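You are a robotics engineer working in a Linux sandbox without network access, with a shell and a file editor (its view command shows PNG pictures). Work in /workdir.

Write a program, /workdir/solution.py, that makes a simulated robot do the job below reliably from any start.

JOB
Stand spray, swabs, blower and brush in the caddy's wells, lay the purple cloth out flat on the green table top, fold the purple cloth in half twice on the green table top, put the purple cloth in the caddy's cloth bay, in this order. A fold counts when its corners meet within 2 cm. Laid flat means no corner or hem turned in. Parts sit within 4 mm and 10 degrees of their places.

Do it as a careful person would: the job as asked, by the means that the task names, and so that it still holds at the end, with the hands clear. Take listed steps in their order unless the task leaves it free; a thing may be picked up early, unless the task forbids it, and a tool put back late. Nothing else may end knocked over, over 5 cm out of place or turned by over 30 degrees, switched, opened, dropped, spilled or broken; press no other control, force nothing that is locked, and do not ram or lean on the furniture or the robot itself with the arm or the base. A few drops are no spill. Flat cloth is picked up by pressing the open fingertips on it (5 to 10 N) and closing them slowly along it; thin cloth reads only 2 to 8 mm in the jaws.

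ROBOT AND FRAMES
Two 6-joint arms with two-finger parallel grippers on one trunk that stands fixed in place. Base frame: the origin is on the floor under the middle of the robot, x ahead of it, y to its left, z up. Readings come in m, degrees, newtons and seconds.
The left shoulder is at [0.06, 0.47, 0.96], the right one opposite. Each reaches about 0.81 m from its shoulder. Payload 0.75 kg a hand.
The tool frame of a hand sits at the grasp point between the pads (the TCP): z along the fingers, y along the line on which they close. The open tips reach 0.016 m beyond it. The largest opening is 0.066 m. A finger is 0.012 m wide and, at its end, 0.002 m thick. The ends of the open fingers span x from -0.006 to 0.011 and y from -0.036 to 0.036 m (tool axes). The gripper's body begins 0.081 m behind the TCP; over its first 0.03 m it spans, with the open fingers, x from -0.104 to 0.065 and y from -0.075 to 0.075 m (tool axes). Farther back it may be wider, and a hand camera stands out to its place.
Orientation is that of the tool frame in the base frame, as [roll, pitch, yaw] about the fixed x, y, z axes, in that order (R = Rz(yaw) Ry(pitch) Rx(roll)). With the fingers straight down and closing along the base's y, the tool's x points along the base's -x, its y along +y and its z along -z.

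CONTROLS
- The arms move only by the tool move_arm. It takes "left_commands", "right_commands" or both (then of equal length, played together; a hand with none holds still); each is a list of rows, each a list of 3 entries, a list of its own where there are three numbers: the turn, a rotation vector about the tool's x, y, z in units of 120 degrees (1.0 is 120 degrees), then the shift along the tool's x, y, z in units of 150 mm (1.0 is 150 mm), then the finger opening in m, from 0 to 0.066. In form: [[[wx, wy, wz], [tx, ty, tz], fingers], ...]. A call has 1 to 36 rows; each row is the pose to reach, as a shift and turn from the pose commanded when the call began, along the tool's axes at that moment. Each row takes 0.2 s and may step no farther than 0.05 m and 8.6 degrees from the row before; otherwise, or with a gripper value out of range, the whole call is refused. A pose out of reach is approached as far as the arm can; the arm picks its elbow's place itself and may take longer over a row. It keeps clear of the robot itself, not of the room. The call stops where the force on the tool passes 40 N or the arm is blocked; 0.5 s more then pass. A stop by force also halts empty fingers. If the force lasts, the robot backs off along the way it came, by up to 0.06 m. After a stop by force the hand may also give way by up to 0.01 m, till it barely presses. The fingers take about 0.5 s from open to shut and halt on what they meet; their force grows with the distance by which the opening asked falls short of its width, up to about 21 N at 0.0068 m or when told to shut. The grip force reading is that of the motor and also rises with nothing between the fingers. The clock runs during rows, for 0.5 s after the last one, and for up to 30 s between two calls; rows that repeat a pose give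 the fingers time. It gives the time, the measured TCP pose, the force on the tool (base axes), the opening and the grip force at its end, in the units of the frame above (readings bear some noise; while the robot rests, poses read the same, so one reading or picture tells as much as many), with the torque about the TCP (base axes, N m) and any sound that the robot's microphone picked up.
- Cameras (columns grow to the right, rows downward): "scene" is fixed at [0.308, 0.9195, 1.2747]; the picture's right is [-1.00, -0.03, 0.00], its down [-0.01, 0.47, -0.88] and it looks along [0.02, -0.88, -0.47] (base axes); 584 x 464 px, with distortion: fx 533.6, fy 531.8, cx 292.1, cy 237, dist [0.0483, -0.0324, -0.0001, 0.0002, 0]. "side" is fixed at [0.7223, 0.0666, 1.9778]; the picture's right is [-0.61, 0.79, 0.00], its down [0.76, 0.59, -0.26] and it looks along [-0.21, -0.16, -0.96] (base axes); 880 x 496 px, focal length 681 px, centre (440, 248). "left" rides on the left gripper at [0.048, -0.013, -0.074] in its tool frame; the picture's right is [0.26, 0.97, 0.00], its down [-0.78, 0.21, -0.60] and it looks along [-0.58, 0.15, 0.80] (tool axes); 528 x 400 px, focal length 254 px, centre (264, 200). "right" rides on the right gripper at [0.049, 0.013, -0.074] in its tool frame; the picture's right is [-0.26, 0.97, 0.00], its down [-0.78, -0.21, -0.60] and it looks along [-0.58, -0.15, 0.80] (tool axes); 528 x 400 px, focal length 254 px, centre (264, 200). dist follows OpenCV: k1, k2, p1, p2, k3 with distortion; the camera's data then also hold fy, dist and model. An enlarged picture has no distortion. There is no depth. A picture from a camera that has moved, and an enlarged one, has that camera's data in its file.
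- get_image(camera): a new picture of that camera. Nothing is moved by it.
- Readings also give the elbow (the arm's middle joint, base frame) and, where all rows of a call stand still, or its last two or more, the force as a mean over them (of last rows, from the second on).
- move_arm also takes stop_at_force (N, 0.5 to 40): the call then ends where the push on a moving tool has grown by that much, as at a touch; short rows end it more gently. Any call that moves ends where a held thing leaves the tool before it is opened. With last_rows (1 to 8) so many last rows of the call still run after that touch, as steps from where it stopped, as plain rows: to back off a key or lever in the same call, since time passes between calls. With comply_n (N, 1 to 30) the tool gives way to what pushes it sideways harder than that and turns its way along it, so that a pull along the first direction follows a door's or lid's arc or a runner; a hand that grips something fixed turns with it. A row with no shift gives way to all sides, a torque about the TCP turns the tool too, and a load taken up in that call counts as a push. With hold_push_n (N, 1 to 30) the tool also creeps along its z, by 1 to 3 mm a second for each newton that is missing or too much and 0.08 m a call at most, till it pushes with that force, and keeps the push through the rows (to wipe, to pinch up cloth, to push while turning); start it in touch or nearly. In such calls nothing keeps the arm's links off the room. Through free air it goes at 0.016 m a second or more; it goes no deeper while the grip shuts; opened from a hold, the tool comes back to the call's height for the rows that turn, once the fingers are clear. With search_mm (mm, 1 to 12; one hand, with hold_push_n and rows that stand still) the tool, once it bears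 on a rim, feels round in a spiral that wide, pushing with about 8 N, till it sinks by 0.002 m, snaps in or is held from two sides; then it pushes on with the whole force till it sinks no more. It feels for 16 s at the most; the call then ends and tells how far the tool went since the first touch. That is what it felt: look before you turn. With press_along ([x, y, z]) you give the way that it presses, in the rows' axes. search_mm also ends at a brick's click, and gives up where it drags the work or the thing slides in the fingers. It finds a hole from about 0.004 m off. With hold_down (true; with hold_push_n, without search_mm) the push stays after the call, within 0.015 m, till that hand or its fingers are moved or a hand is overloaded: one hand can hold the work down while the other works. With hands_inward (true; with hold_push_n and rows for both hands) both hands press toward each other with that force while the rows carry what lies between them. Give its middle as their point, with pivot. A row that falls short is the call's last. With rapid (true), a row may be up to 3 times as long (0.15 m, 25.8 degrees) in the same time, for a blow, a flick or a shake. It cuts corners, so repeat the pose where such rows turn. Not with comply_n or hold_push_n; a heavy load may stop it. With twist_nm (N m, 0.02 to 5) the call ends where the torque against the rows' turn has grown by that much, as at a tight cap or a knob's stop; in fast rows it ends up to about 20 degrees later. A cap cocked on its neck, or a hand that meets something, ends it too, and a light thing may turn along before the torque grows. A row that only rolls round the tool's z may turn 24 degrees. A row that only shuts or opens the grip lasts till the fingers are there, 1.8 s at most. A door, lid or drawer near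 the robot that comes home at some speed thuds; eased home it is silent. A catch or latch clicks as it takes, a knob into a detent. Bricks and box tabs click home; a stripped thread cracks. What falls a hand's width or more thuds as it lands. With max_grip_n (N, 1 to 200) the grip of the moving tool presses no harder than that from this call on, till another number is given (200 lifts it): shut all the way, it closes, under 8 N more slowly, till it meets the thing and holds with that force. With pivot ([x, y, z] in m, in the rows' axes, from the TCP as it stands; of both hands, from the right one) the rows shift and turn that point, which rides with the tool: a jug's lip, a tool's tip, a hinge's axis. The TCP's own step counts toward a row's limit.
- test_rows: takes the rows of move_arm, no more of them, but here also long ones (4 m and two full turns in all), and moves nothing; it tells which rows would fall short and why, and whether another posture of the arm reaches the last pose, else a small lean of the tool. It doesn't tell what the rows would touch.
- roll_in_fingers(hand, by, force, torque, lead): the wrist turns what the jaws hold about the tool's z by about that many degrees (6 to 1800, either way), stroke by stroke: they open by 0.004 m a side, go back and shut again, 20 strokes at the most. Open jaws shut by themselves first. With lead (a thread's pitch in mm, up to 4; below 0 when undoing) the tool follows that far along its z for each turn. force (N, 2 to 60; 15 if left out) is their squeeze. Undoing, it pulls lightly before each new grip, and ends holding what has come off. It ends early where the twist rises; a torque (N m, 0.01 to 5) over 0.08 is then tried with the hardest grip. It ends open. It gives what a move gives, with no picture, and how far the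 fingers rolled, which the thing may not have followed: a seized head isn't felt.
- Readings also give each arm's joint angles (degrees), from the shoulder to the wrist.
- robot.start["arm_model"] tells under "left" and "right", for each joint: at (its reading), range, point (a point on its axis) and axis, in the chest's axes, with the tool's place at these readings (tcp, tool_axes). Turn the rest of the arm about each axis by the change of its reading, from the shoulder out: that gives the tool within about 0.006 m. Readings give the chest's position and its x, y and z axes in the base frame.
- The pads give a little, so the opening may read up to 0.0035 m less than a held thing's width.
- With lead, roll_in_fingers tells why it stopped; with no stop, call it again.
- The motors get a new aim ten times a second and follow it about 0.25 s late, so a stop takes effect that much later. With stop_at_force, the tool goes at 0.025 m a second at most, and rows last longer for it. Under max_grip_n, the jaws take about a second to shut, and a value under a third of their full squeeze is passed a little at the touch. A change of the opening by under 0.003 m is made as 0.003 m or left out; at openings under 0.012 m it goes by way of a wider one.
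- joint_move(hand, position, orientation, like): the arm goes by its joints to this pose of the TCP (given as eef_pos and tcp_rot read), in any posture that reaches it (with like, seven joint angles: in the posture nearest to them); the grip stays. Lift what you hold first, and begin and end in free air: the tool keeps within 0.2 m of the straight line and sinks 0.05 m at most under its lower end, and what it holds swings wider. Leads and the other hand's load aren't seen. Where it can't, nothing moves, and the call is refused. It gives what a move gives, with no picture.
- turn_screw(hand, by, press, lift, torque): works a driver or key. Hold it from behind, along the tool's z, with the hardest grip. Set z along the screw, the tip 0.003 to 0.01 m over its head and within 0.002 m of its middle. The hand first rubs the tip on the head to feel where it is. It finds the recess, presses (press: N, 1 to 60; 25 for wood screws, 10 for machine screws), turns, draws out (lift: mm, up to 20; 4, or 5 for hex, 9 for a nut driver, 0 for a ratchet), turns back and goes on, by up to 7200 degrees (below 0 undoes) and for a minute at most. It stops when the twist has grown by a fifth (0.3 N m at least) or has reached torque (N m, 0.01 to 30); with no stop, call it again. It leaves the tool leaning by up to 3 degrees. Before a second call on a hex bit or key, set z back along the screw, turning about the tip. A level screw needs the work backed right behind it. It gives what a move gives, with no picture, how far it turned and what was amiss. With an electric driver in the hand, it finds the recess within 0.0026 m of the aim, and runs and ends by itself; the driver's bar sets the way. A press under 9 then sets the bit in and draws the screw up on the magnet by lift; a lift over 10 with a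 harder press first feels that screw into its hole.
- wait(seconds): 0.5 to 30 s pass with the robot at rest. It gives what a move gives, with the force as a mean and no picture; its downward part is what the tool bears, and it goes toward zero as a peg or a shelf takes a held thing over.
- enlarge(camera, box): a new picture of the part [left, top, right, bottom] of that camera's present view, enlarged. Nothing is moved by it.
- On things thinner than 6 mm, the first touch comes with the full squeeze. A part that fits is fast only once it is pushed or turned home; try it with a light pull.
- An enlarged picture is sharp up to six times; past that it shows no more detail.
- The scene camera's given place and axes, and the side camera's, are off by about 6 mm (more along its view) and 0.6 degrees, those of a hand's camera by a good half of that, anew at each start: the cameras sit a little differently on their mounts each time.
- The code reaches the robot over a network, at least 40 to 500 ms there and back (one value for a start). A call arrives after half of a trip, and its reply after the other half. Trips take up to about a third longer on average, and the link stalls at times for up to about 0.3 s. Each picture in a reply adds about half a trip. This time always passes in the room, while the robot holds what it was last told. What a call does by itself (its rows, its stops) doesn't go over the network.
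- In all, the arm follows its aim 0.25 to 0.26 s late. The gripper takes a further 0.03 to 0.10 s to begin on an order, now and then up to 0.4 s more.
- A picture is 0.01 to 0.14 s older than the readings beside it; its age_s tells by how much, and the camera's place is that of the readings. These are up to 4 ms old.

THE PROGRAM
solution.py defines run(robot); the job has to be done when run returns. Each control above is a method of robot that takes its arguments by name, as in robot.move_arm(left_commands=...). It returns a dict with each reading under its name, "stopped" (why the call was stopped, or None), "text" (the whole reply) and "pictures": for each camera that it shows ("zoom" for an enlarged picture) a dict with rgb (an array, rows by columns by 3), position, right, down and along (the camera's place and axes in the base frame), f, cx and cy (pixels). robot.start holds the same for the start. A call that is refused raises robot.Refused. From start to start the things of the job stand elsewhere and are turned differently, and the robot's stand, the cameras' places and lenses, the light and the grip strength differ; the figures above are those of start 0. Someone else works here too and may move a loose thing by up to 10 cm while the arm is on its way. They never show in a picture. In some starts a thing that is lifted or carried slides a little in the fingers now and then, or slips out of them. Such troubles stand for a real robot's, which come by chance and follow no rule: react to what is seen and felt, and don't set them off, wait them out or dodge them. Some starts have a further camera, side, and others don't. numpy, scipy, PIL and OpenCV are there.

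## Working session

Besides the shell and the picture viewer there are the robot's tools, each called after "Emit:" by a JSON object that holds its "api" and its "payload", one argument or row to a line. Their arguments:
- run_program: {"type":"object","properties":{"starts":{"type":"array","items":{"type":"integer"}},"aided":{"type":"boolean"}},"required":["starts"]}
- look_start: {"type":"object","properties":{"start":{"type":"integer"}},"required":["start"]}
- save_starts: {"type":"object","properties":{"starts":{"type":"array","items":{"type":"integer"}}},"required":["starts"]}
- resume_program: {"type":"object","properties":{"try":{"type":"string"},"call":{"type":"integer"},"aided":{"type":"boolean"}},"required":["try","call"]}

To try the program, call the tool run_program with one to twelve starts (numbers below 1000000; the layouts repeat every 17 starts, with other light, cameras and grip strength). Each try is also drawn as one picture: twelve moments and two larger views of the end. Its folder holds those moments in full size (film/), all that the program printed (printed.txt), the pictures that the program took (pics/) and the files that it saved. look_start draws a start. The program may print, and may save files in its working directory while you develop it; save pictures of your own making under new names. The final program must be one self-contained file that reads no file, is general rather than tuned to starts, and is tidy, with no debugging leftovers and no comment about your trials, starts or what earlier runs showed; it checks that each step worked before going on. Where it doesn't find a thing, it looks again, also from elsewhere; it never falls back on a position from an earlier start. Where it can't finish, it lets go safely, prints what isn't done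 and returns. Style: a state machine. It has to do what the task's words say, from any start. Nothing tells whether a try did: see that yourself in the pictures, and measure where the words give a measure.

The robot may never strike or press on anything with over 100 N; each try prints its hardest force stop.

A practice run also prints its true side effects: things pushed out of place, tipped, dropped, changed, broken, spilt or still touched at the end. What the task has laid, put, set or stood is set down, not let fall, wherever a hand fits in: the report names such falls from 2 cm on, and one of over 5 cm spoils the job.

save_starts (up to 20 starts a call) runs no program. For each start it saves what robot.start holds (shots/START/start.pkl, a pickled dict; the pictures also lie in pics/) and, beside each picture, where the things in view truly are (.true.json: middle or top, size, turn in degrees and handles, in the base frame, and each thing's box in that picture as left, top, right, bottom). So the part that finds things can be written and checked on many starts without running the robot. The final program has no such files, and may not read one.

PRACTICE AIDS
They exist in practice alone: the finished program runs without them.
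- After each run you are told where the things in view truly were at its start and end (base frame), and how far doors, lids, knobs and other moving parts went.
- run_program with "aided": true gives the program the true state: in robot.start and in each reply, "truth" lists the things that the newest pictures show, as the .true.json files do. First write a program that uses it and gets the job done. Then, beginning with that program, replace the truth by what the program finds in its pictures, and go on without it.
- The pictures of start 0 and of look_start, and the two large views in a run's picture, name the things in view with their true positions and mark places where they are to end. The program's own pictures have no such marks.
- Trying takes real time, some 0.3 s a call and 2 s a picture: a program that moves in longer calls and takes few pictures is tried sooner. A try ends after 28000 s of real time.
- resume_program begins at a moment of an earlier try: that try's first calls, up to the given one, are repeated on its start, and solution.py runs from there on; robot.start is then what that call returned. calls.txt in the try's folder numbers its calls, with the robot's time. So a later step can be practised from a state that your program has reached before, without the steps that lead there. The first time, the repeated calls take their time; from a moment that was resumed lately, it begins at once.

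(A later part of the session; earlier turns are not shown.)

View /workdir/dev/m2.png

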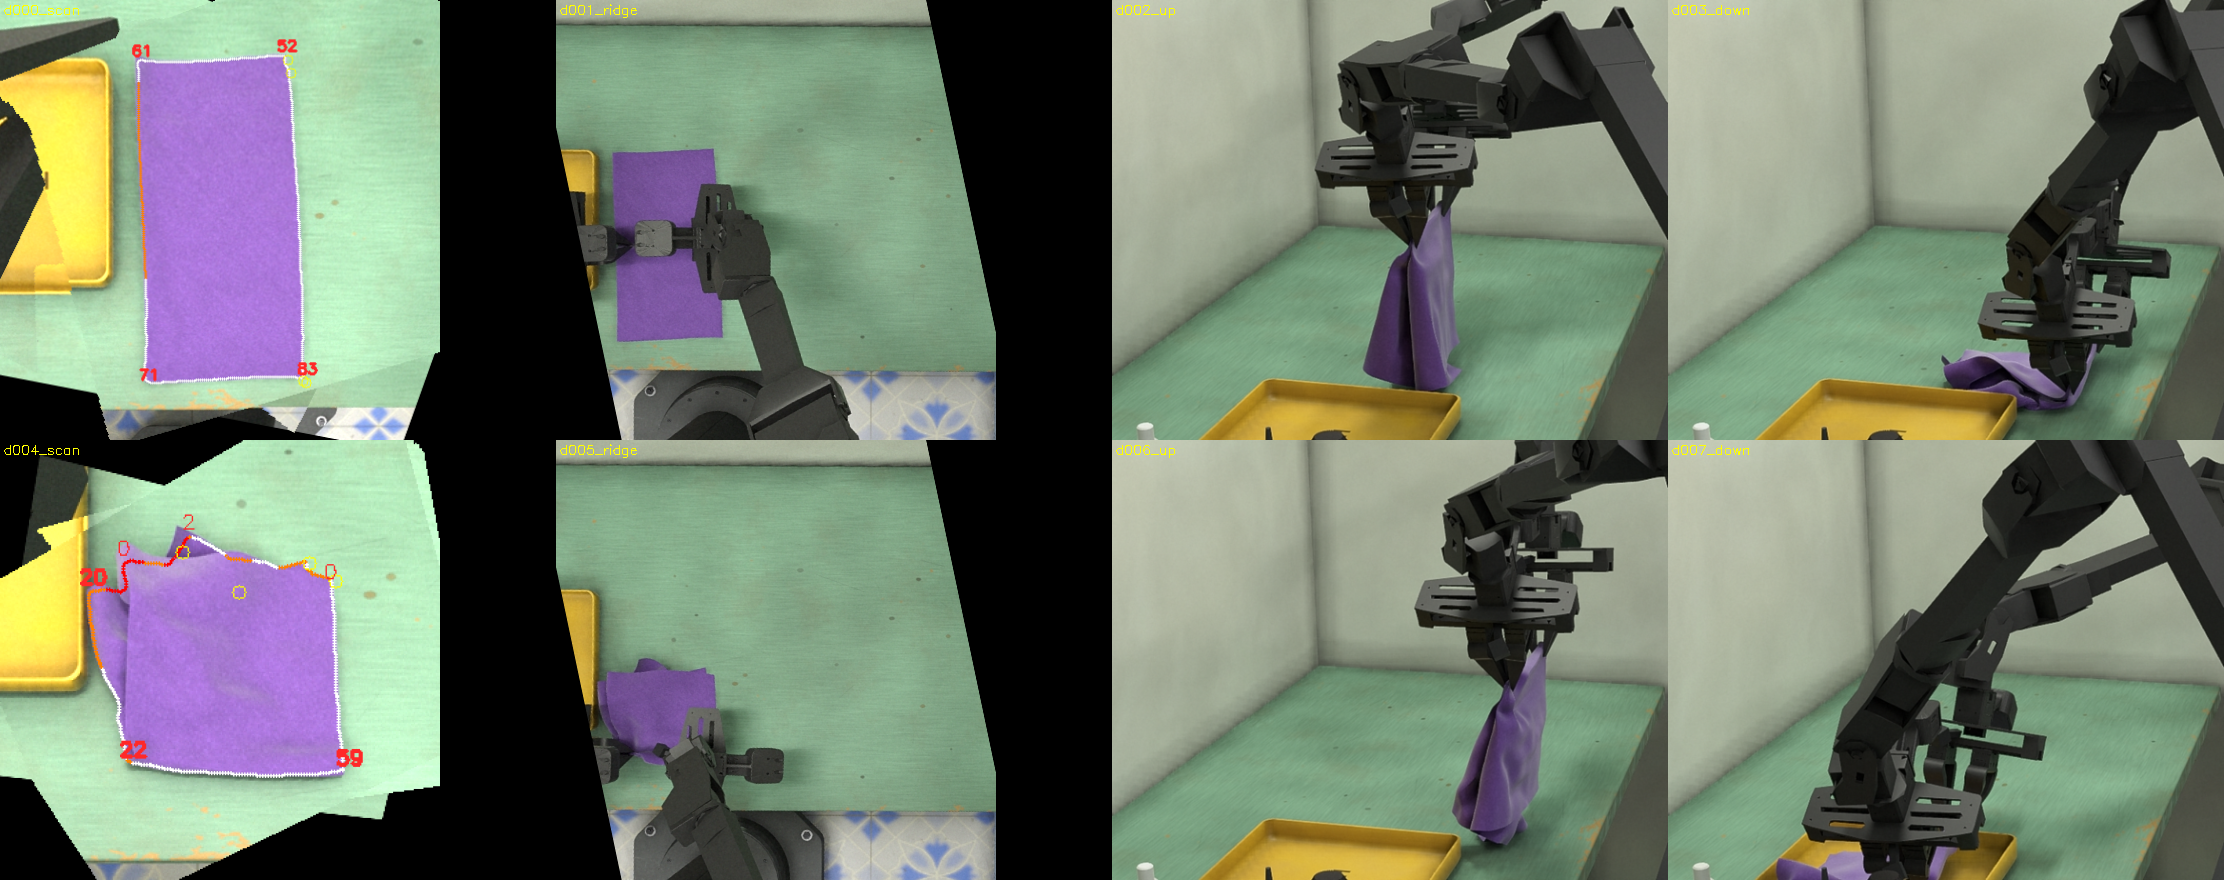

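```bash
cd /workdir; wc -l src/*.py; cat src/h_fold.py
```

```text
   459 src/a_core.py
   236 src/b_caddy.py
   277 src/b_things.py
   205 src/c_survey.py
   370 src/d_stock.py
   137 src/dev.py
   249 src/e_clothsight.py
   390 src/f_cloth.py
   244 src/g_spread.py
   163 src/h_fold.py
   197 src/z_job.py
  2927 total
# ------------------------------------------------------------------ folding the cloth

class Folder:
    """Folds the cloth: lifts it by its middle line, so that the halves hang alike, and draws it onto the table."""

    RIDGE = 0.043       # the opening with which a ridge is pinched up
    AROUND = 0.05       # the opening with which the closed edge is taken
    BITE = 0.03         # how far within that edge the inner fingertip starts
    HIGH = 0.17         # how high the hands hold a hanging half
    DESCENT = ((0.18, 0.16), (0.15, 0.125), (0.1, 0.08), (0.04, 0.035), (0.0, 0.014))   # way left, and height

    def __init__(self, spreader):
        self.spreader, self.hands, self.site, self.arms = spreader, spreader.hands, spreader.site, spreader.arms

    # ---- where to take hold

    def grips(self, places, turning=0):
        """For each hand a pose on the table, with the jaws across the line between the places and a little tilted; or None."""
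        line, choices = heading(places[1] - places[0]), []
        for hand, place in zip(HANDS, places):
            wrists = {yaw: wrap(yaw - self.arms[hand].bearing(place)) for yaw in (line, line + 180)}
            options = [((wrist / 300) ** 2 + (lean / 60) ** 2, turn(at(0.033 * direction(line), 0)) @ hand_axes(yaw, lean))
                       for yaw, wrist in wrists.items() if max(abs(wrist), abs(wrist + turning)) < 145
                       for lean in self.hands.LEANS]
            choices.append([(cost, tip_pose(at(place, TABLE_Z), R)) for cost, R in options
                            if self.hands.can_press(hand, [place], R, self.RIDGE)])
            if not choices[-1]:
                return None
        return self.best_pair(choices)

    def best_pair(self, choices):
        """Of each hand's choices of (cost, pose), the cheapest two that keep the hands apart; or None."""
        pairs = sorted(itertools.product(*choices), key=lambda pair: pair[0][0] + pair[1][0])
        return next(((a, b) for (_, a), (_, b) in pairs
                     if self.hands.apart(a, b) and self.hands.apart(a, b.shifted(0.04 * UP))), None)

    @staticmethod
    def across(sheet, side, insets):
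        """Two places on the line from the middle of a side to the middle of the opposite one."""
        a, b = sheet.on_side(side), sheet.on_side(side + 2)
        return np.array([a + insets[0] * unit(b - a), b + insets[1] * unit(a - b)])

    def first_grips(self, sheet, shift=0):
        for side in sheet.side_facing(direction(100)), sheet.side_facing(direction(190)):
            places = self.across(sheet, side, (0.016, 0.016)) + shift
            poses = self.grips(places, wrap(-heading(places[1] - places[0])))
            if poses:
                return poses
        return None

    def second_grips(self, sheet, shift=0):
        return self.grips(self.across(sheet, sheet.side_facing(direction(90)), (0.02, 0.024)) + shift)

    def around(self, hand, point, inward):
        """Poses with one fingertip on the table beyond a point of an edge, and the other on the layers."""
        place = point + (self.BITE - self.AROUND / 2) * inward
        tilt = turn(0.065 * np.cross(at(inward, 0), UP))
        for yaw, lean in itertools.product(heading(inward) + np.array([90, -90]), self.hands.LEANS):
            R, wrist = tilt @ hand_axes(yaw, lean), wrap(yaw - self.arms[hand].bearing(place))
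            if abs(wrist) < 145 and self.hands.can_press(hand, [place], R, self.AROUND):
                # The hands lean apart already, as they must in the bay.
                leaning = R[1, 2] - (0.6 if hand == "right" else -0.3)
                yield (wrist / 300) ** 2 + 4 * leaning ** 2, tip_pose(at(place, TABLE_Z), R)

    def last_grips(self, sheet, shift=0):
        """For each hand a pose around the near edge, the closed one; or None."""
        side = sheet.side_facing(direction(180))
        a, b = sheet.on_side(side, 0.13) + shift, sheet.on_side(side, 0.87) + shift
        return self.best_pair([list(self.around(hand, point, direction(heading(b - a) + 90)))
                               for hand, point in zip(HANDS, (a, b))])

    def slide_for(self, sheet, grips):
        """The slide that brings the grips within reach; it takes the cloth over the table's edge only if it must."""
        spreader = self.spreader
        for overhang, gap in itertools.product((-0.04, -0.03, -0.06, -0.09, -0.13, -0.01, 0.01, 0.025, 0.045), (0.026, 0.016, 0.04)):
            x = max(spreader.edge - overhang, Site.STAND_X + 0.03) - sheet.outline[:, 0].min()
            beside = sheet.outline[:, 0] + x > self.site.caddy.pose.p[0] - Caddy.HALF[0] - 0.015
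            by = np.array([x, spreader.wall - gap - sheet.outline[beside, 1].max()])
            if all(grips(sheet, by + slack) for slack in ((0, 0), (0.004, -0.004), (0, 0.003))):
                return by
        raise Trouble("the hands cannot both get to the cloth")

    def within_reach(self, sheet, grips):
        """The poses in which to take hold, after sliding the cloth nearer if need be."""
        for _ in range(3):
            poses = grips(sheet)
            if poses:
                return poses
            by = self.slide_for(sheet, grips)
            ahead = min(0.4 * ((sheet.outline - sheet.middle) @ unit(by)).max(), 0.06)
            self.hands.drag(sheet.middle + ahead * unit(by), by)
            cloth = self.hands.scan(flat=True)
            was, sheet = sheet, sheet.moved_onto(cloth, by, self.spreader.edge)
            DEV.show("   nearer", by, "misfit %.4f" % sheet.misfit); DEV.sheet(self.site, Sheet(cloth))  # DEV
            if sheet.misfit > 0.008:
                break
            if cloth.outline[:, 0].min() > self.spreader.edge and abs(cloth.area / was.area - 1) < 0.03:
                sheet = Sheet(cloth)
        raise Trouble("the cloth could not be slid within reach")

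    # ---- drawing it down

    def carry(self, marks, most=45):
        """Takes what both hands hold through marks of (the left hand's place, the heading of their line, height)."""
        a, b = (self.arms[hand].pose.tip[:2] for hand in HANDS)
        axes, span = [steeper(self.arms[hand].pose.R, most) for hand in HANDS], norm(b - a) + 0.004
        marks = [(a, heading(b - a), 0.08), (a, heading(b - a), self.HIGH)] + marks
        way = [self.hands.both_aloft([at(place + aside * direction(line), TABLE_Z + height) for aside in (0, span)],
                                     [spin(line - heading(b - a)) @ R for R in axes]) for place, line, height in marks]
        DEV.way(self, way)  # DEV
        self.hands.together(way[:2])
        DEV.snap("up", "scene"); DEV.show("   widths", [a.width for a in self.arms.values()])  # DEV
        self.hands.together(way[2:3], rest=8)
        self.hands.together(way[3:], step=0.02)
        DEV.snap("down", "scene")  # DEV
        self.hands.release(*HANDS)

    # ---- the steps

    def fold_once(self, sheet):
        """Leaves a strip that runs away from the robot, its closed edge toward the caddy."""
        hands = self.hands
        hands.pinch_ridge(self.within_reach(sheet, self.first_grips), self.RIDGE)
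        a, b = (self.arms[hand].pose.tip[:2] for hand in HANDS)
        goal = np.array([max(self.spreader.edge, Site.STAND_X + 0.07) + 0.03, self.spreader.lane])
        start, line = goal - (0, self.DESCENT[0][0]), heading(b - a)
        self.carry([(a + share * (start - a), line * (1 - share), self.HIGH) for share in (0.25, 0.5, 0.75, 1)]
                   + [(goal - (0, left), 0, height) for left, height in self.DESCENT], most=10)
        hands.middle = goal + (0.14, -0.06)

    def fold_again(self, sheet):
        """Leaves a square with its newly closed edge toward the robot."""
        hands = self.hands
        hands.pinch_ridge(self.within_reach(sheet, self.second_grips), self.RIDGE)
        goal = np.array([max(self.spreader.edge, Site.STAND_X + 0.09) + 0.068, self.spreader.lane])
        self.carry([(goal + (left, 0), -90, height) for left, height in self.DESCENT])
        hands.middle = goal + (0.05, -0.055)

    def stow(self, sheet):
        """Takes the folded cloth by its closed edge, sets its open edge down in the bay and lays it back from there."""
        hands, caddy = self.hands, self.site.caddy
        poses = self.within_reach(sheet, self.last_grips)
        hands.pinch_ridge(poses, self.AROUND, still=direction(heading(poses[1].tip - poses[0].tip) + 90), push=6)
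        aside = Caddy.BAY[1] - 0.006 + np.array([0.5, -0.5]) * hands.span()
        axes = self.arms["right"].pose.R
        far = next((x for x in (0.08, 0.07) if hands.aloft("right", caddy.pose.point([x, aside[1], 0.125]), axes).R[2, 2] < -0.4), 0.06)
        way = ((0, 0.17), (0, 0.135), (0.03, 0.11), (0.07, 0.072), (0.11, 0.04), (0.13, 0.02))
        self.carry([(caddy.pose.point([far - back, aside[0], 0])[:2], np.degrees(caddy.place[2]) - 90, height) for back, height in way])
        hands.middle = caddy.pose.point([*Caddy.BAY, 0])[:2]

    def fetch(self, cloth):
        """Takes the cloth out of the bay again and puts it on the table."""
        place = cloth.inside(self.site.caddy.pose.point([*Caddy.BAY, 0])[:2], 0.025)
        poses = (tip_pose(at(place, TABLE_Z + Caddy.FLOOR_Z), hand_axes(yaw, lean))
                 for lean in self.hands.LEANS for yaw in (-45, -70, -20))
        pose = next((pose for pose in poses if self.site.allows("left", pose.shifted(-0.013 * UP), pose.shifted(0.04 * UP))
                     and self.hands.clear(pose.shifted(0.008 * UP), self.hands.GAP)), None)
        if pose is None:
            raise GiveUp("the cloth cannot be taken out of the caddy")
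        self.site.use("left")
        self.hands.pinch("left", pose, direction(180))
        self.hands.rise(0.1, "left")
        self.spreader.put_down()
```

```bash
cd /workdir; cat src/f_cloth.py
```

```text
# ------------------------------------------------------------------ handling the cloth

class ClothHands:
    """What the hands can do with cloth: look at it, pinch, drag, smooth and carry it."""

    GAP = 0.04      # the opening with which cloth is pinched
    PUSH = 8        # how hard the fingertips press on it
    LEANS = (0, 10, -10, 20, -20, 30, -30, 37, -35, 43)
    WAYS = np.array([unit(at(direction(a), z)) for a in range(0, 360, 15) for z in (-0.7, 0.0, 0.7)])

    def __init__(self, site):
        self.site, self.rig, self.arms = site, site.rig, site.arms
        self.seen = None        # the cloth's footprint at the last scan
        self.middle = None      # where it should be now

    # ---- looking

    def overhead(self, hand, target, aside, height):
        """A pose from which the hand's camera looks down on the target between the open fingers."""
        arm = self.arms[hand]
        line = arm.mount.R @ unit([0, 0.2, 1])
        for h, ahead in itertools.product(np.arange(height, 0.2, -0.04), (0, 0.04, 0.08)):
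            eye = at(target + aside * h + (ahead, 0), TABLE_Z + h)
            for yaw in (150, 120, 90, -90, -120, -150, 0):
                R = hand_axes(arm.bearing(eye) + yaw)
                R = swing(R @ line, at(target, TABLE_Z) - eye) @ R
                pose = Pose(eye - R @ arm.mount.p, R)
                if self.site.allows(hand, pose):
                    return pose
        return None

    def locate(self, hand):
        """A rough footprint from one picture: from over the cloth's last place, else from anywhere."""
        table = self.site.table
        centre = (table.low + table.high) / 2
        places = [centre + (0, dy) for dy in (-0.14, -0.32, 0.05, 0.25)]
        for place in places if self.middle is None else [self.middle] + places:
            for _ in range(3):
                pose = self.overhead(hand, place, np.array([-0.35, 0.0]), 0.5)
                if pose is None:
                    break
                self.site.travel(hand, pose, opening=OPEN)
                rough = Footprint([self.site.look(hand)], place, 0.42, cell=0.003)
                if not rough.found:
                    break
                if norm(rough.middle - place) < 0.07:
                    return rough
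                place = rough.middle
        raise Trouble("the cloth is not to be seen")

    def look_down(self, hand, target, aside, rim):
        """An enlarged picture of a rim of points from over a target, as a list that is empty if there is none."""
        pose = self.overhead(hand, target, aside, np.clip(2.2 * np.linalg.norm(rim - target, axis=1).max(), 0.36, 0.5))
        if pose is None:
            return []
        self.site.travel(hand, pose)
        return [self.site.look(hand, np.c_[rim, np.full(len(rim), CLOTH_Z)])]

    def scan(self, flat=False, hand="right", z=CLOTH_Z):
        """The cloth's footprint, from three sides; and from more if a part of it stayed hidden."""
        self.site.use(hand)
        cloth = self.locate(hand)
        rim = cloth.rim(0.025)
        views = [self.site.look(hand, np.c_[rim, np.full(len(rim), CLOTH_Z)])]
        for side in (300, 60):
            views += self.look_down(hand, cloth.middle, 0.27 * direction(side) - (0.06, 0), rim)
        for more in (0.03, 0.05, None):
            area = cloth.middle, np.linalg.norm(rim - cloth.middle, axis=1).max() + 0.02
            cloth = Footprint(views, *area, z=z)
            if not cloth.found:
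                raise Trouble("the cloth is not to be seen")
            if len(cloth.unseen) < 6 or more is None:
                break
            rim = cloth.rim(more)
            views += self.look_down(hand, (cloth.middle + 2 * cloth.unseen[len(cloth.unseen) // 2]) / 3, np.array([-0.2, 0]), rim)
        if flat or cloth.area > 0.6 * CLOTH_SIDE ** 2:
            cloth = Footprint(cloth.registered_views(), *area, z=z)
        DEV.scanned(self.site, cloth, views)  # DEV
        self.seen, self.middle = cloth, cloth.middle
        return cloth

    def make_sure(self, hand):
        """Checks that as much of the cloth's outline as the hand's camera shows is still where it was."""
        view = self.site.look(hand)
        rims = [np.c_[rim, np.full(len(rim), self.seen.z)] for rim in map(self.seen.rim, (-0.012, 0.014))]
        shown = np.min([view.sample(~view.hidden, rim[None]) for rim in rims], 0) > 0.99
        inner, outer = (view.sample(purpleness(view), rim[None]) > 0.5 for rim in rims)
        bare = view.sample(is_green(view.rgb), rims[0][None]) > 0.5
        wrong = (shown & (bare & ~inner | outer)).sum()
        DEV.show("      sure", hand, wrong, shown.sum())  # DEV
        if wrong > 4 + 0.3 * shown.sum():
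            raise Trouble("the cloth has been moved")

    # ---- poses

    def clear(self, pose, opening):
        """Whether the hand keeps off the caddy and the things, and its body off the table."""
        skin = hand_skin(opening)
        points, body = pose.point(skin), skin[:, 2] < -0.05
        solids = [self.site.caddy, *self.site.things.values()]
        return (points[body, 2].min() > TABLE_Z + 0.012 and all(solid.gap(points[body]) > 0.008 for solid in solids)
                and all(solid.gap(points) > 0.003 for solid in solids))

    def apart(self, *poses):
        """Whether the two hands, in these poses, keep off each other and off each other's forearm."""
        skins = [pose.point(hand_skin(self.GAP)) for pose in poses]
        if ((skins[1] @ self.WAYS.T).min(0) - (skins[0] @ self.WAYS.T).max(0)).max() < 0.012:
            return False
        for arm, pose, skin in zip(self.arms.values(), poses, skins[::-1]):
            q = arm.solve(pose)
            joints = arm.chain(arm.q if q is None else q)[1]
            if np.linalg.norm(np.linspace(joints[2], joints[4], 12)[:, None] - skin, axis=2).min() < 0.06:
                return False
        return True

    def can_press(self, hand, places, axes, gap=GAP):
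        """Whether both fingertips can be pressed on the table at all of these places."""
        poses = [tip_pose(at(place, TABLE_Z + 0.005), axes) for place in places]
        return all(self.site.table.inset(pose.tip + np.outer((-gap, gap), axes[:, 1]) / 2).min() > 0.008
                   and self.clear(pose, gap)
                   and self.site.allows(hand, pose.shifted(-0.013 * UP), pose.shifted(0.04 * UP), opening=gap, margin=1.5)
                   for pose in poses)

    def levels(self, hand, places, yaw, gap=GAP):
        """The axes of this yaw with which the hand can press on the places, the steepest first."""
        return (R for R in (hand_axes(yaw, lean) for lean in self.LEANS) if self.can_press(hand, places, R, gap))

    def level_like(self, hand, places, axes, gap=GAP):
        """The axes nearest to the given ones with which the hand can press on the places, or None."""
        yaw = lean_and_yaw(axes)[1]
        options = [hand_axes(yaw + by, lean) for by in (-24, -12, 0, 12, 24) for lean in self.LEANS]
        options.sort(key=lambda R: norm(R[:, 2] - axes[:, 2]) ** 2 + 3 * norm(R[:, 1] - axes[:, 1]) ** 2)
        return next((R for R in options if self.can_press(hand, places, R, gap)), None)

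    def aloft(self, hand, tip, axes):
        """The pose with the shut fingers at a point, leaning from these axes and raised no more than is needed."""
        arm = self.arms[hand]
        way = at(direction(arm.bearing(tip) - 90), 0)
        leaning = [turn(np.radians(lean) * way) @ axes for lean in sorted(range(-32, 81, 4), key=abs)]
        leaning = [R for R in leaning if R[2, 2] < -0.15]
        poses = (tip_pose(tip + by * UP, R) for by in np.arange(0, 0.06, 0.006) for R in leaning)
        pose = next((pose for pose in poses if arm.spans(pose) and self.clear(pose, 0.0)
                     and self.site.allows(hand, pose, opening=0.0, margin=1.5)), None)
        return pose or arm.drawn_in(tip_pose(tip + max(TABLE_Z + 0.12 - tip[2], 0) * UP, leaning[-1]))

    def both_aloft(self, tips, axes):
        way = at(direction(heading(tips[1] - tips[0]) - 90), 0)
        for tilt in np.radians(np.arange(0, 41, 5)):
            poses = [self.aloft(hand, tip, turn(side * tilt * way) @ R)
                     for hand, tip, R, side in zip(HANDS, tips, axes, (1, -1))]
            if self.apart(*poses):
                break
        return poses

    def pinches(self, hand, corner, yaws):
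        """Ways to pinch a corner, given yaws with their costs, the best first: (cost, pose on the table)."""
        for cost, yaw in sorted(yaws):
            x, y = direction(yaw), direction(yaw + 90)
            place = corner.tip + sum(hem * (0.005 + (self.GAP / 2 + 0.002) * abs(y @ hem) + 0.007 * abs(x @ hem))
                                     for hem in corner.hems)
            for R in itertools.islice(self.levels(hand, [place], yaw), 4):
                yield cost + (1 - R[2, 2] ** 2) * 2, tip_pose(at(place, TABLE_Z), R)

    # ---- one hand

    def giving(self, hand):
        """The way in which the arm gives when the table pushes its fingers up. Pressed against it, they do not slide."""
        reach = self.arms[hand].pose.tip - self.arms[hand].shoulder
        return unit(UP + at(unit(reach[:2]), 0) * min(1.25 * -reach[2] / norm(reach[:2]), 0.6))

    def bear(self, hand, rows, push):
        along = -self.giving(hand) @ self.arms[hand].aim.R
        return self.rig.send({hand: rows}, hold_push_n=push, press_along=along.tolist())

    def pressing(self, hand, rows, push):
        """Plays rows of (level shift and turn, opening) while the fingertips press on the table."""
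        start = self.arms[hand].aim
        for _ in range(4):
            start = Pose(at(start.p, self.arms[hand].aim.p[2]), start.R)
            stopped = self.bear(hand, [(tip_pose(start.tip + at(move, 0), spin(sum(move[2:])) @ start.R), opening)
                                       for move, opening in rows], push)
            if not stopped:
                return
            # Cloth that shifts under the fingertips can end the call as a lost load would.
            row = re.search(r"row (\d+).*left the tool", stopped)
            if row is None:
                break
            rows = rows[min(int(row[1]), len(rows)) - 1:]
        raise Trouble(f"the {hand} hand was stopped on the cloth ({stopped})")

    def approach(self, hand, pose, opening):
        """Brings the hand over a pose on the table."""
        if norm(self.rig.aimed(hand).tip - pose.tip - 0.05 * UP) > 0.003 or self.arms[hand].opening != opening:
            self.site.travel(hand, pose.shifted(0.05 * UP), opening=opening, height=TABLE_Z + 0.1)

    def touch(self, hand, pose, opening, push, within=0.004):
        """Comes down on a pose on the table, anew if it would miss it along the jaws, and presses."""
        arm = self.arms[hand]
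        self.approach(hand, pose, opening)
        low = pose.shifted((0.003 + 0.008 * norm(pose.R[:2, 2])) * UP + 0.004 * self.giving(hand))
        arm.aim = arm.read
        self.site.move(hand, low, step=0.02)
        for _ in range(3):
            miss = low.tip - arm.pose.tip
            if abs(miss @ pose.R[:, 1]) < within and norm(miss) < max(within, 0.005):
                break
            aimed = self.rig.aimed(hand)
            again = tip_pose(aimed.tip + miss, low.R @ arm.pose.R.T @ aimed.R)
            self.site.move(hand, arm.drawn_in(again.shifted(0.035 * UP)), again, step=0.02)
        self.pressing(hand, [((0, 0), opening)] * 6, push)

    def even_out(self, *hands):
        """Rocks tilted, pressing hands toward level until the torque tells that their higher fingertips bear too."""
        arms = {hand: self.arms[hand] for hand in hands}
        sides = {hand: np.sign(arm.pose.R[2, 1]) for hand, arm in arms.items()}
        axes = {hand: sides[hand] * unit(np.cross(UP, arm.pose.R[:, 1])) for hand, arm in arms.items()}
        torques = {hand: [] for hand in hands}
        for by in [0.012] + [0.005] * 20:
            self.rig.send({hand: [(tip_pose(arm.aim.tip, turn(by * axes[hand]) @ arm.aim.R), arm.opening)]
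                           for hand, arm in arms.items()})
            for hand, arm in list(arms.items()):
                torques[hand].append(-arm.torque @ axes[hand])
                if torques[hand][-1] > np.median(torques[hand]) + 3.3 * arm.opening or sides[hand] * arm.pose.R[2, 1] < -0.015:
                    DEV.show("      level", hand, "%.4f" % arm.pose.R[2, 1], np.round(torques[hand], 2))  # DEV
                    del arms[hand]
            if not arms:
                break

    def rise(self, by, *hands):
        ways = {}
        for hand in hands:
            arm = self.arms[hand]
            relieved = self.rig.aimed(hand).shifted((0.02 if arm.pressed else 0.0) * self.giving(hand))
            ways[hand] = [arm.drawn_in(relieved), arm.drawn_in(relieved.shifted(by * UP))]
        self.rig.follow(ways, 0.025)
        for arm in map(self.arms.get, hands):
            arm.aim = arm.read

    def hover(self, *hands):
        """Raises pressing hands until their fingertips are just clear of the cloth."""
        starts = {hand: self.arms[hand].pose.tip for hand in hands}
        for by in [0.012] + [0.004] * 8:
            low = [hand for hand in hands if self.arms[hand].pose.tip[2] < starts[hand][2] + 0.0015]
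            if not low:
                break
            self.rig.follow({hand: [self.rig.aimed(hand).shifted(by * self.giving(hand))] for hand in low})

    def holds(self, hand):
        return self.arms[hand].opening == 0 and self.arms[hand].width > 0.0012

    def pinch(self, hand, pose, inward):
        """Pinches up the cloth at a pose on the table; if that fails, a little farther in."""
        for deeper in (0.0, 0.004, 0.012):
            self.touch(hand, pose.shifted(at(deeper * inward, 0)), self.GAP, self.PUSH)
            self.pressing(hand, [((0, 0), opening) for opening in np.linspace(self.GAP, 0, 4)[1:]], self.PUSH)
            self.rise(0.02, hand)
            DEV.show("   pinch", hand, pose.tip[:2].round(3), "yaw %.0f lean %.0f" % (lean_and_yaw(pose.R)[1], np.degrees(norm(lean_and_yaw(pose.R)[0]))), self.arms[hand].width)  # DEV
            if self.holds(hand):
                return
        raise Trouble(f"the {hand} hand got no hold of the cloth")

    def unpinch(self, hand, outward):
        """Lets go while pressing, which spreads the pleat again. Only the outer jaw moves."""
        jaw = self.arms[hand].pose.R[:2, 1]
        away = jaw * np.sign(jaw @ outward) / 2 + 0.1 * outward
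        self.pressing(hand, [((0, 0), 0.0)] * 6, 6)
        self.pressing(hand, [(away * w, w) for w in np.r_[np.linspace(0.014, self.GAP + 0.006, 4), self.GAP + 0.006]], 6)

    def release(self, *hands):
        """Opens shut fingers just a little, so that they push no cloth aside, and raises them."""
        shut = [hand for hand in hands if self.arms[hand].opening < 0.02]
        if shut:
            self.rig.set_fingers(dict.fromkeys(shut, 0.02), rows=2)
        self.rise(0.08, *hands)

    def pressable(self, places, yaws, gap, turning=0):
        """A hand that can press on these places, turning on the way to the last, and its axes; or None."""
        for hand in HANDS[::-1]:
            for yaw in sorted(yaws, key=lambda yaw: abs(wrap(yaw + turning / 2 - self.arms[hand].bearing(places[0])))):
                for R in self.levels(hand, places[:1], yaw, gap):
                    if self.can_press(hand, places[-1:], spin(turning) @ R, gap):
                        return hand, R
        return None

    def slide(self, hand, by, turning=0):
        """Slides and turns the cloth on which the hand presses, and lifts the hand."""
        arm = self.arms[hand]
        goal = arm.pose.tip[:2] + by
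        for angle in turning, 0:
            rest = goal - arm.pose.tip[:2]
            count = min(int(max(norm(rest) / 0.012, abs(angle) / 4)) + 1, 36)
            if norm(rest) > 0.004 or angle:
                self.pressing(hand, [(np.r_[rest, angle] * (i + 1) / count, arm.opening) for i in range(count)], 3)
        self.rise(0.04, hand)

    def drag(self, start, by, turning=0):
        """Presses on a spot of the cloth and slides it over the table, as far as one hand gets."""
        for share in (1, 0.7, 0.4):
            found = self.pressable([start, start + share * by], range(0, 360, 30), self.GAP, share * turning)
            if found:
                self.site.use(found[0])
                self.touch(found[0], tip_pose(at(start, TABLE_Z), found[1]), self.GAP, 3, within=0.01)
                self.slide(found[0], share * by, share * turning)
                self.middle = self.middle + share * by
                return
        raise Trouble("no hand gets to that part of the cloth")

    def smooth(self, place, outward):
        """One fingertip pins the cloth at a place while the other sweeps outward just over it. Returns whether it could."""
        for way in heading(outward) + np.array([0, 20, -20, 40, -40]):
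            out = direction(way)
            found = self.pressable([place + OPEN / 2 * out], (way + 90, way - 90), OPEN)
            if found and self.can_press(found[0], [place], found[1], 0.0):
                hand, R = found[0], turn(np.radians(3) * np.cross(at(out, 0), UP)) @ found[1]
                self.site.use(hand)
                self.touch(hand, tip_pose(at(place, TABLE_Z), R), 0.0, 4)
                self.pressing(hand, [(out * w / 2, w) for w in np.r_[np.linspace(0, OPEN, 9)[1:], OPEN]], 4)
                self.rise(0.04, hand)
                return True
        return False

    # ---- both hands

    def together(self, pairs, step=0.03, **options):
        """Takes both hands, with the cloth, through pairs of poses."""
        stopped = self.rig.follow({hand: [pair[i] for pair in pairs] for i, hand in enumerate(HANDS)}, step, **options)
        if stopped or not all(map(self.holds, HANDS)):
            raise Trouble(f"the cloth was not carried to the end ({stopped or 'it slipped out'})")

    def make_way(self):
        """Takes the right hand to where it waits for the left one to take hold."""
        tip = at((self.site.table.low[0] + 0.13, self.site.caddy.pose.p[1] - 0.55), TABLE_Z + 0.25)
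        self.site.travel("right", self.aloft("right", tip, hand_axes(0)))

    def part(self):
        """Takes the hands a little way from each other, and up."""
        away = at(unit((self.arms["left"].pose.tip - self.arms["right"].pose.tip)[:2]), 0)
        self.rig.follow({hand: [self.arms[hand].drawn_in(self.rig.aimed(hand).shifted(by * away + 0.02 * UP))]
                         for hand, by in zip(HANDS, (0.02, -0.07))}, 0.02)

    def narrow(self, width, rows, still):
        """Narrows both hands. Where `still` gives a way, they follow their jaws on that side, which stay in place."""
        return self.rig.send({hand: [(arm.aim.shifted(at(still, 0) * (arm.opening - w) / 2), w)
                                     for w in np.linspace(arm.opening, width, rows + 1)[1:]]
                              for hand, arm in self.arms.items()})

    def gather(self, width, still, push):
        """Narrows both pressing hands to a width, and presses anew whenever that is cut short."""
        for _ in range(4):
            rows = round((max(arm.opening for arm in self.arms.values()) - width) / 0.005)
            if rows < 1 or not self.narrow(width, rows, still):
                return
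            DEV.show("        cut short at", [a.width for a in self.arms.values()], [a.force for a in self.arms.values()])  # DEV
            for hand, arm in self.arms.items():
                self.pressing(hand, [((0, 0), max(arm.width, width))] * 6, push)

    def pinch_ridge(self, poses, gap, within=0.0015, still=(0, 0), push=PUSH):
        """Both hands pinch at once, which raises a straight ridge between them. They shut just clear of the table."""
        self.make_way()
        self.approach("left", poses[0], gap)
        self.make_sure("left")
        for hand, pose in zip(HANDS, poses):
            self.touch(hand, pose, gap, push, within)
        self.even_out(*HANDS)
        DEV.show("   ridge", *[(((a.pose.tip - p.tip) * 1e3).round(1), "yaw %.0f lean %.0f slope %.3f" % (lean_and_yaw(p.R)[1], np.degrees(norm(lean_and_yaw(p.R)[0])), a.pose.R[2, 1]), a.force) for a, p in zip(self.arms.values(), poses)]); DEV.moved(self, None)  # DEV
        self.gather(0.017, still, push)
        DEV.moved(self, "gathered")  # DEV
        self.hover(*HANDS)
        for width, rows in ((0.007, 3), (0.003, 1), (0.0, 1)):
            self.rig.set_fingers(dict.fromkeys(HANDS, width), rows)
        DEV.moved(self, "shut"); DEV.snap("ridge")  # DEV
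        self.rise(0.02, *HANDS)
        if not all(map(self.holds, HANDS)):
            raise Trouble("a hand got no hold of the cloth")

    def span(self):
        return norm(self.arms["left"].pose.tip - self.arms["right"].pose.tip)

    def stretch(self):
        """Draws the right hand away from the left until the cloth between them is taut. Returns their distance."""
        arm = self.arms["right"]
        for _ in range(7):
            was, away = self.span(), unit(arm.pose.tip - self.arms["left"].pose.tip)
            self.rig.send({"right": [(arm.aim, 0.0)] * 14}, hold_push_n=2, press_along=(away @ arm.aim.R).tolist())
            if self.span() < was + 0.02:
                break
        DEV.show("   stretch %.3f %.3f" % (was, self.span()))  # DEV
        for arm in self.arms.values():
            arm.aim = arm.read
        return self.span()
```

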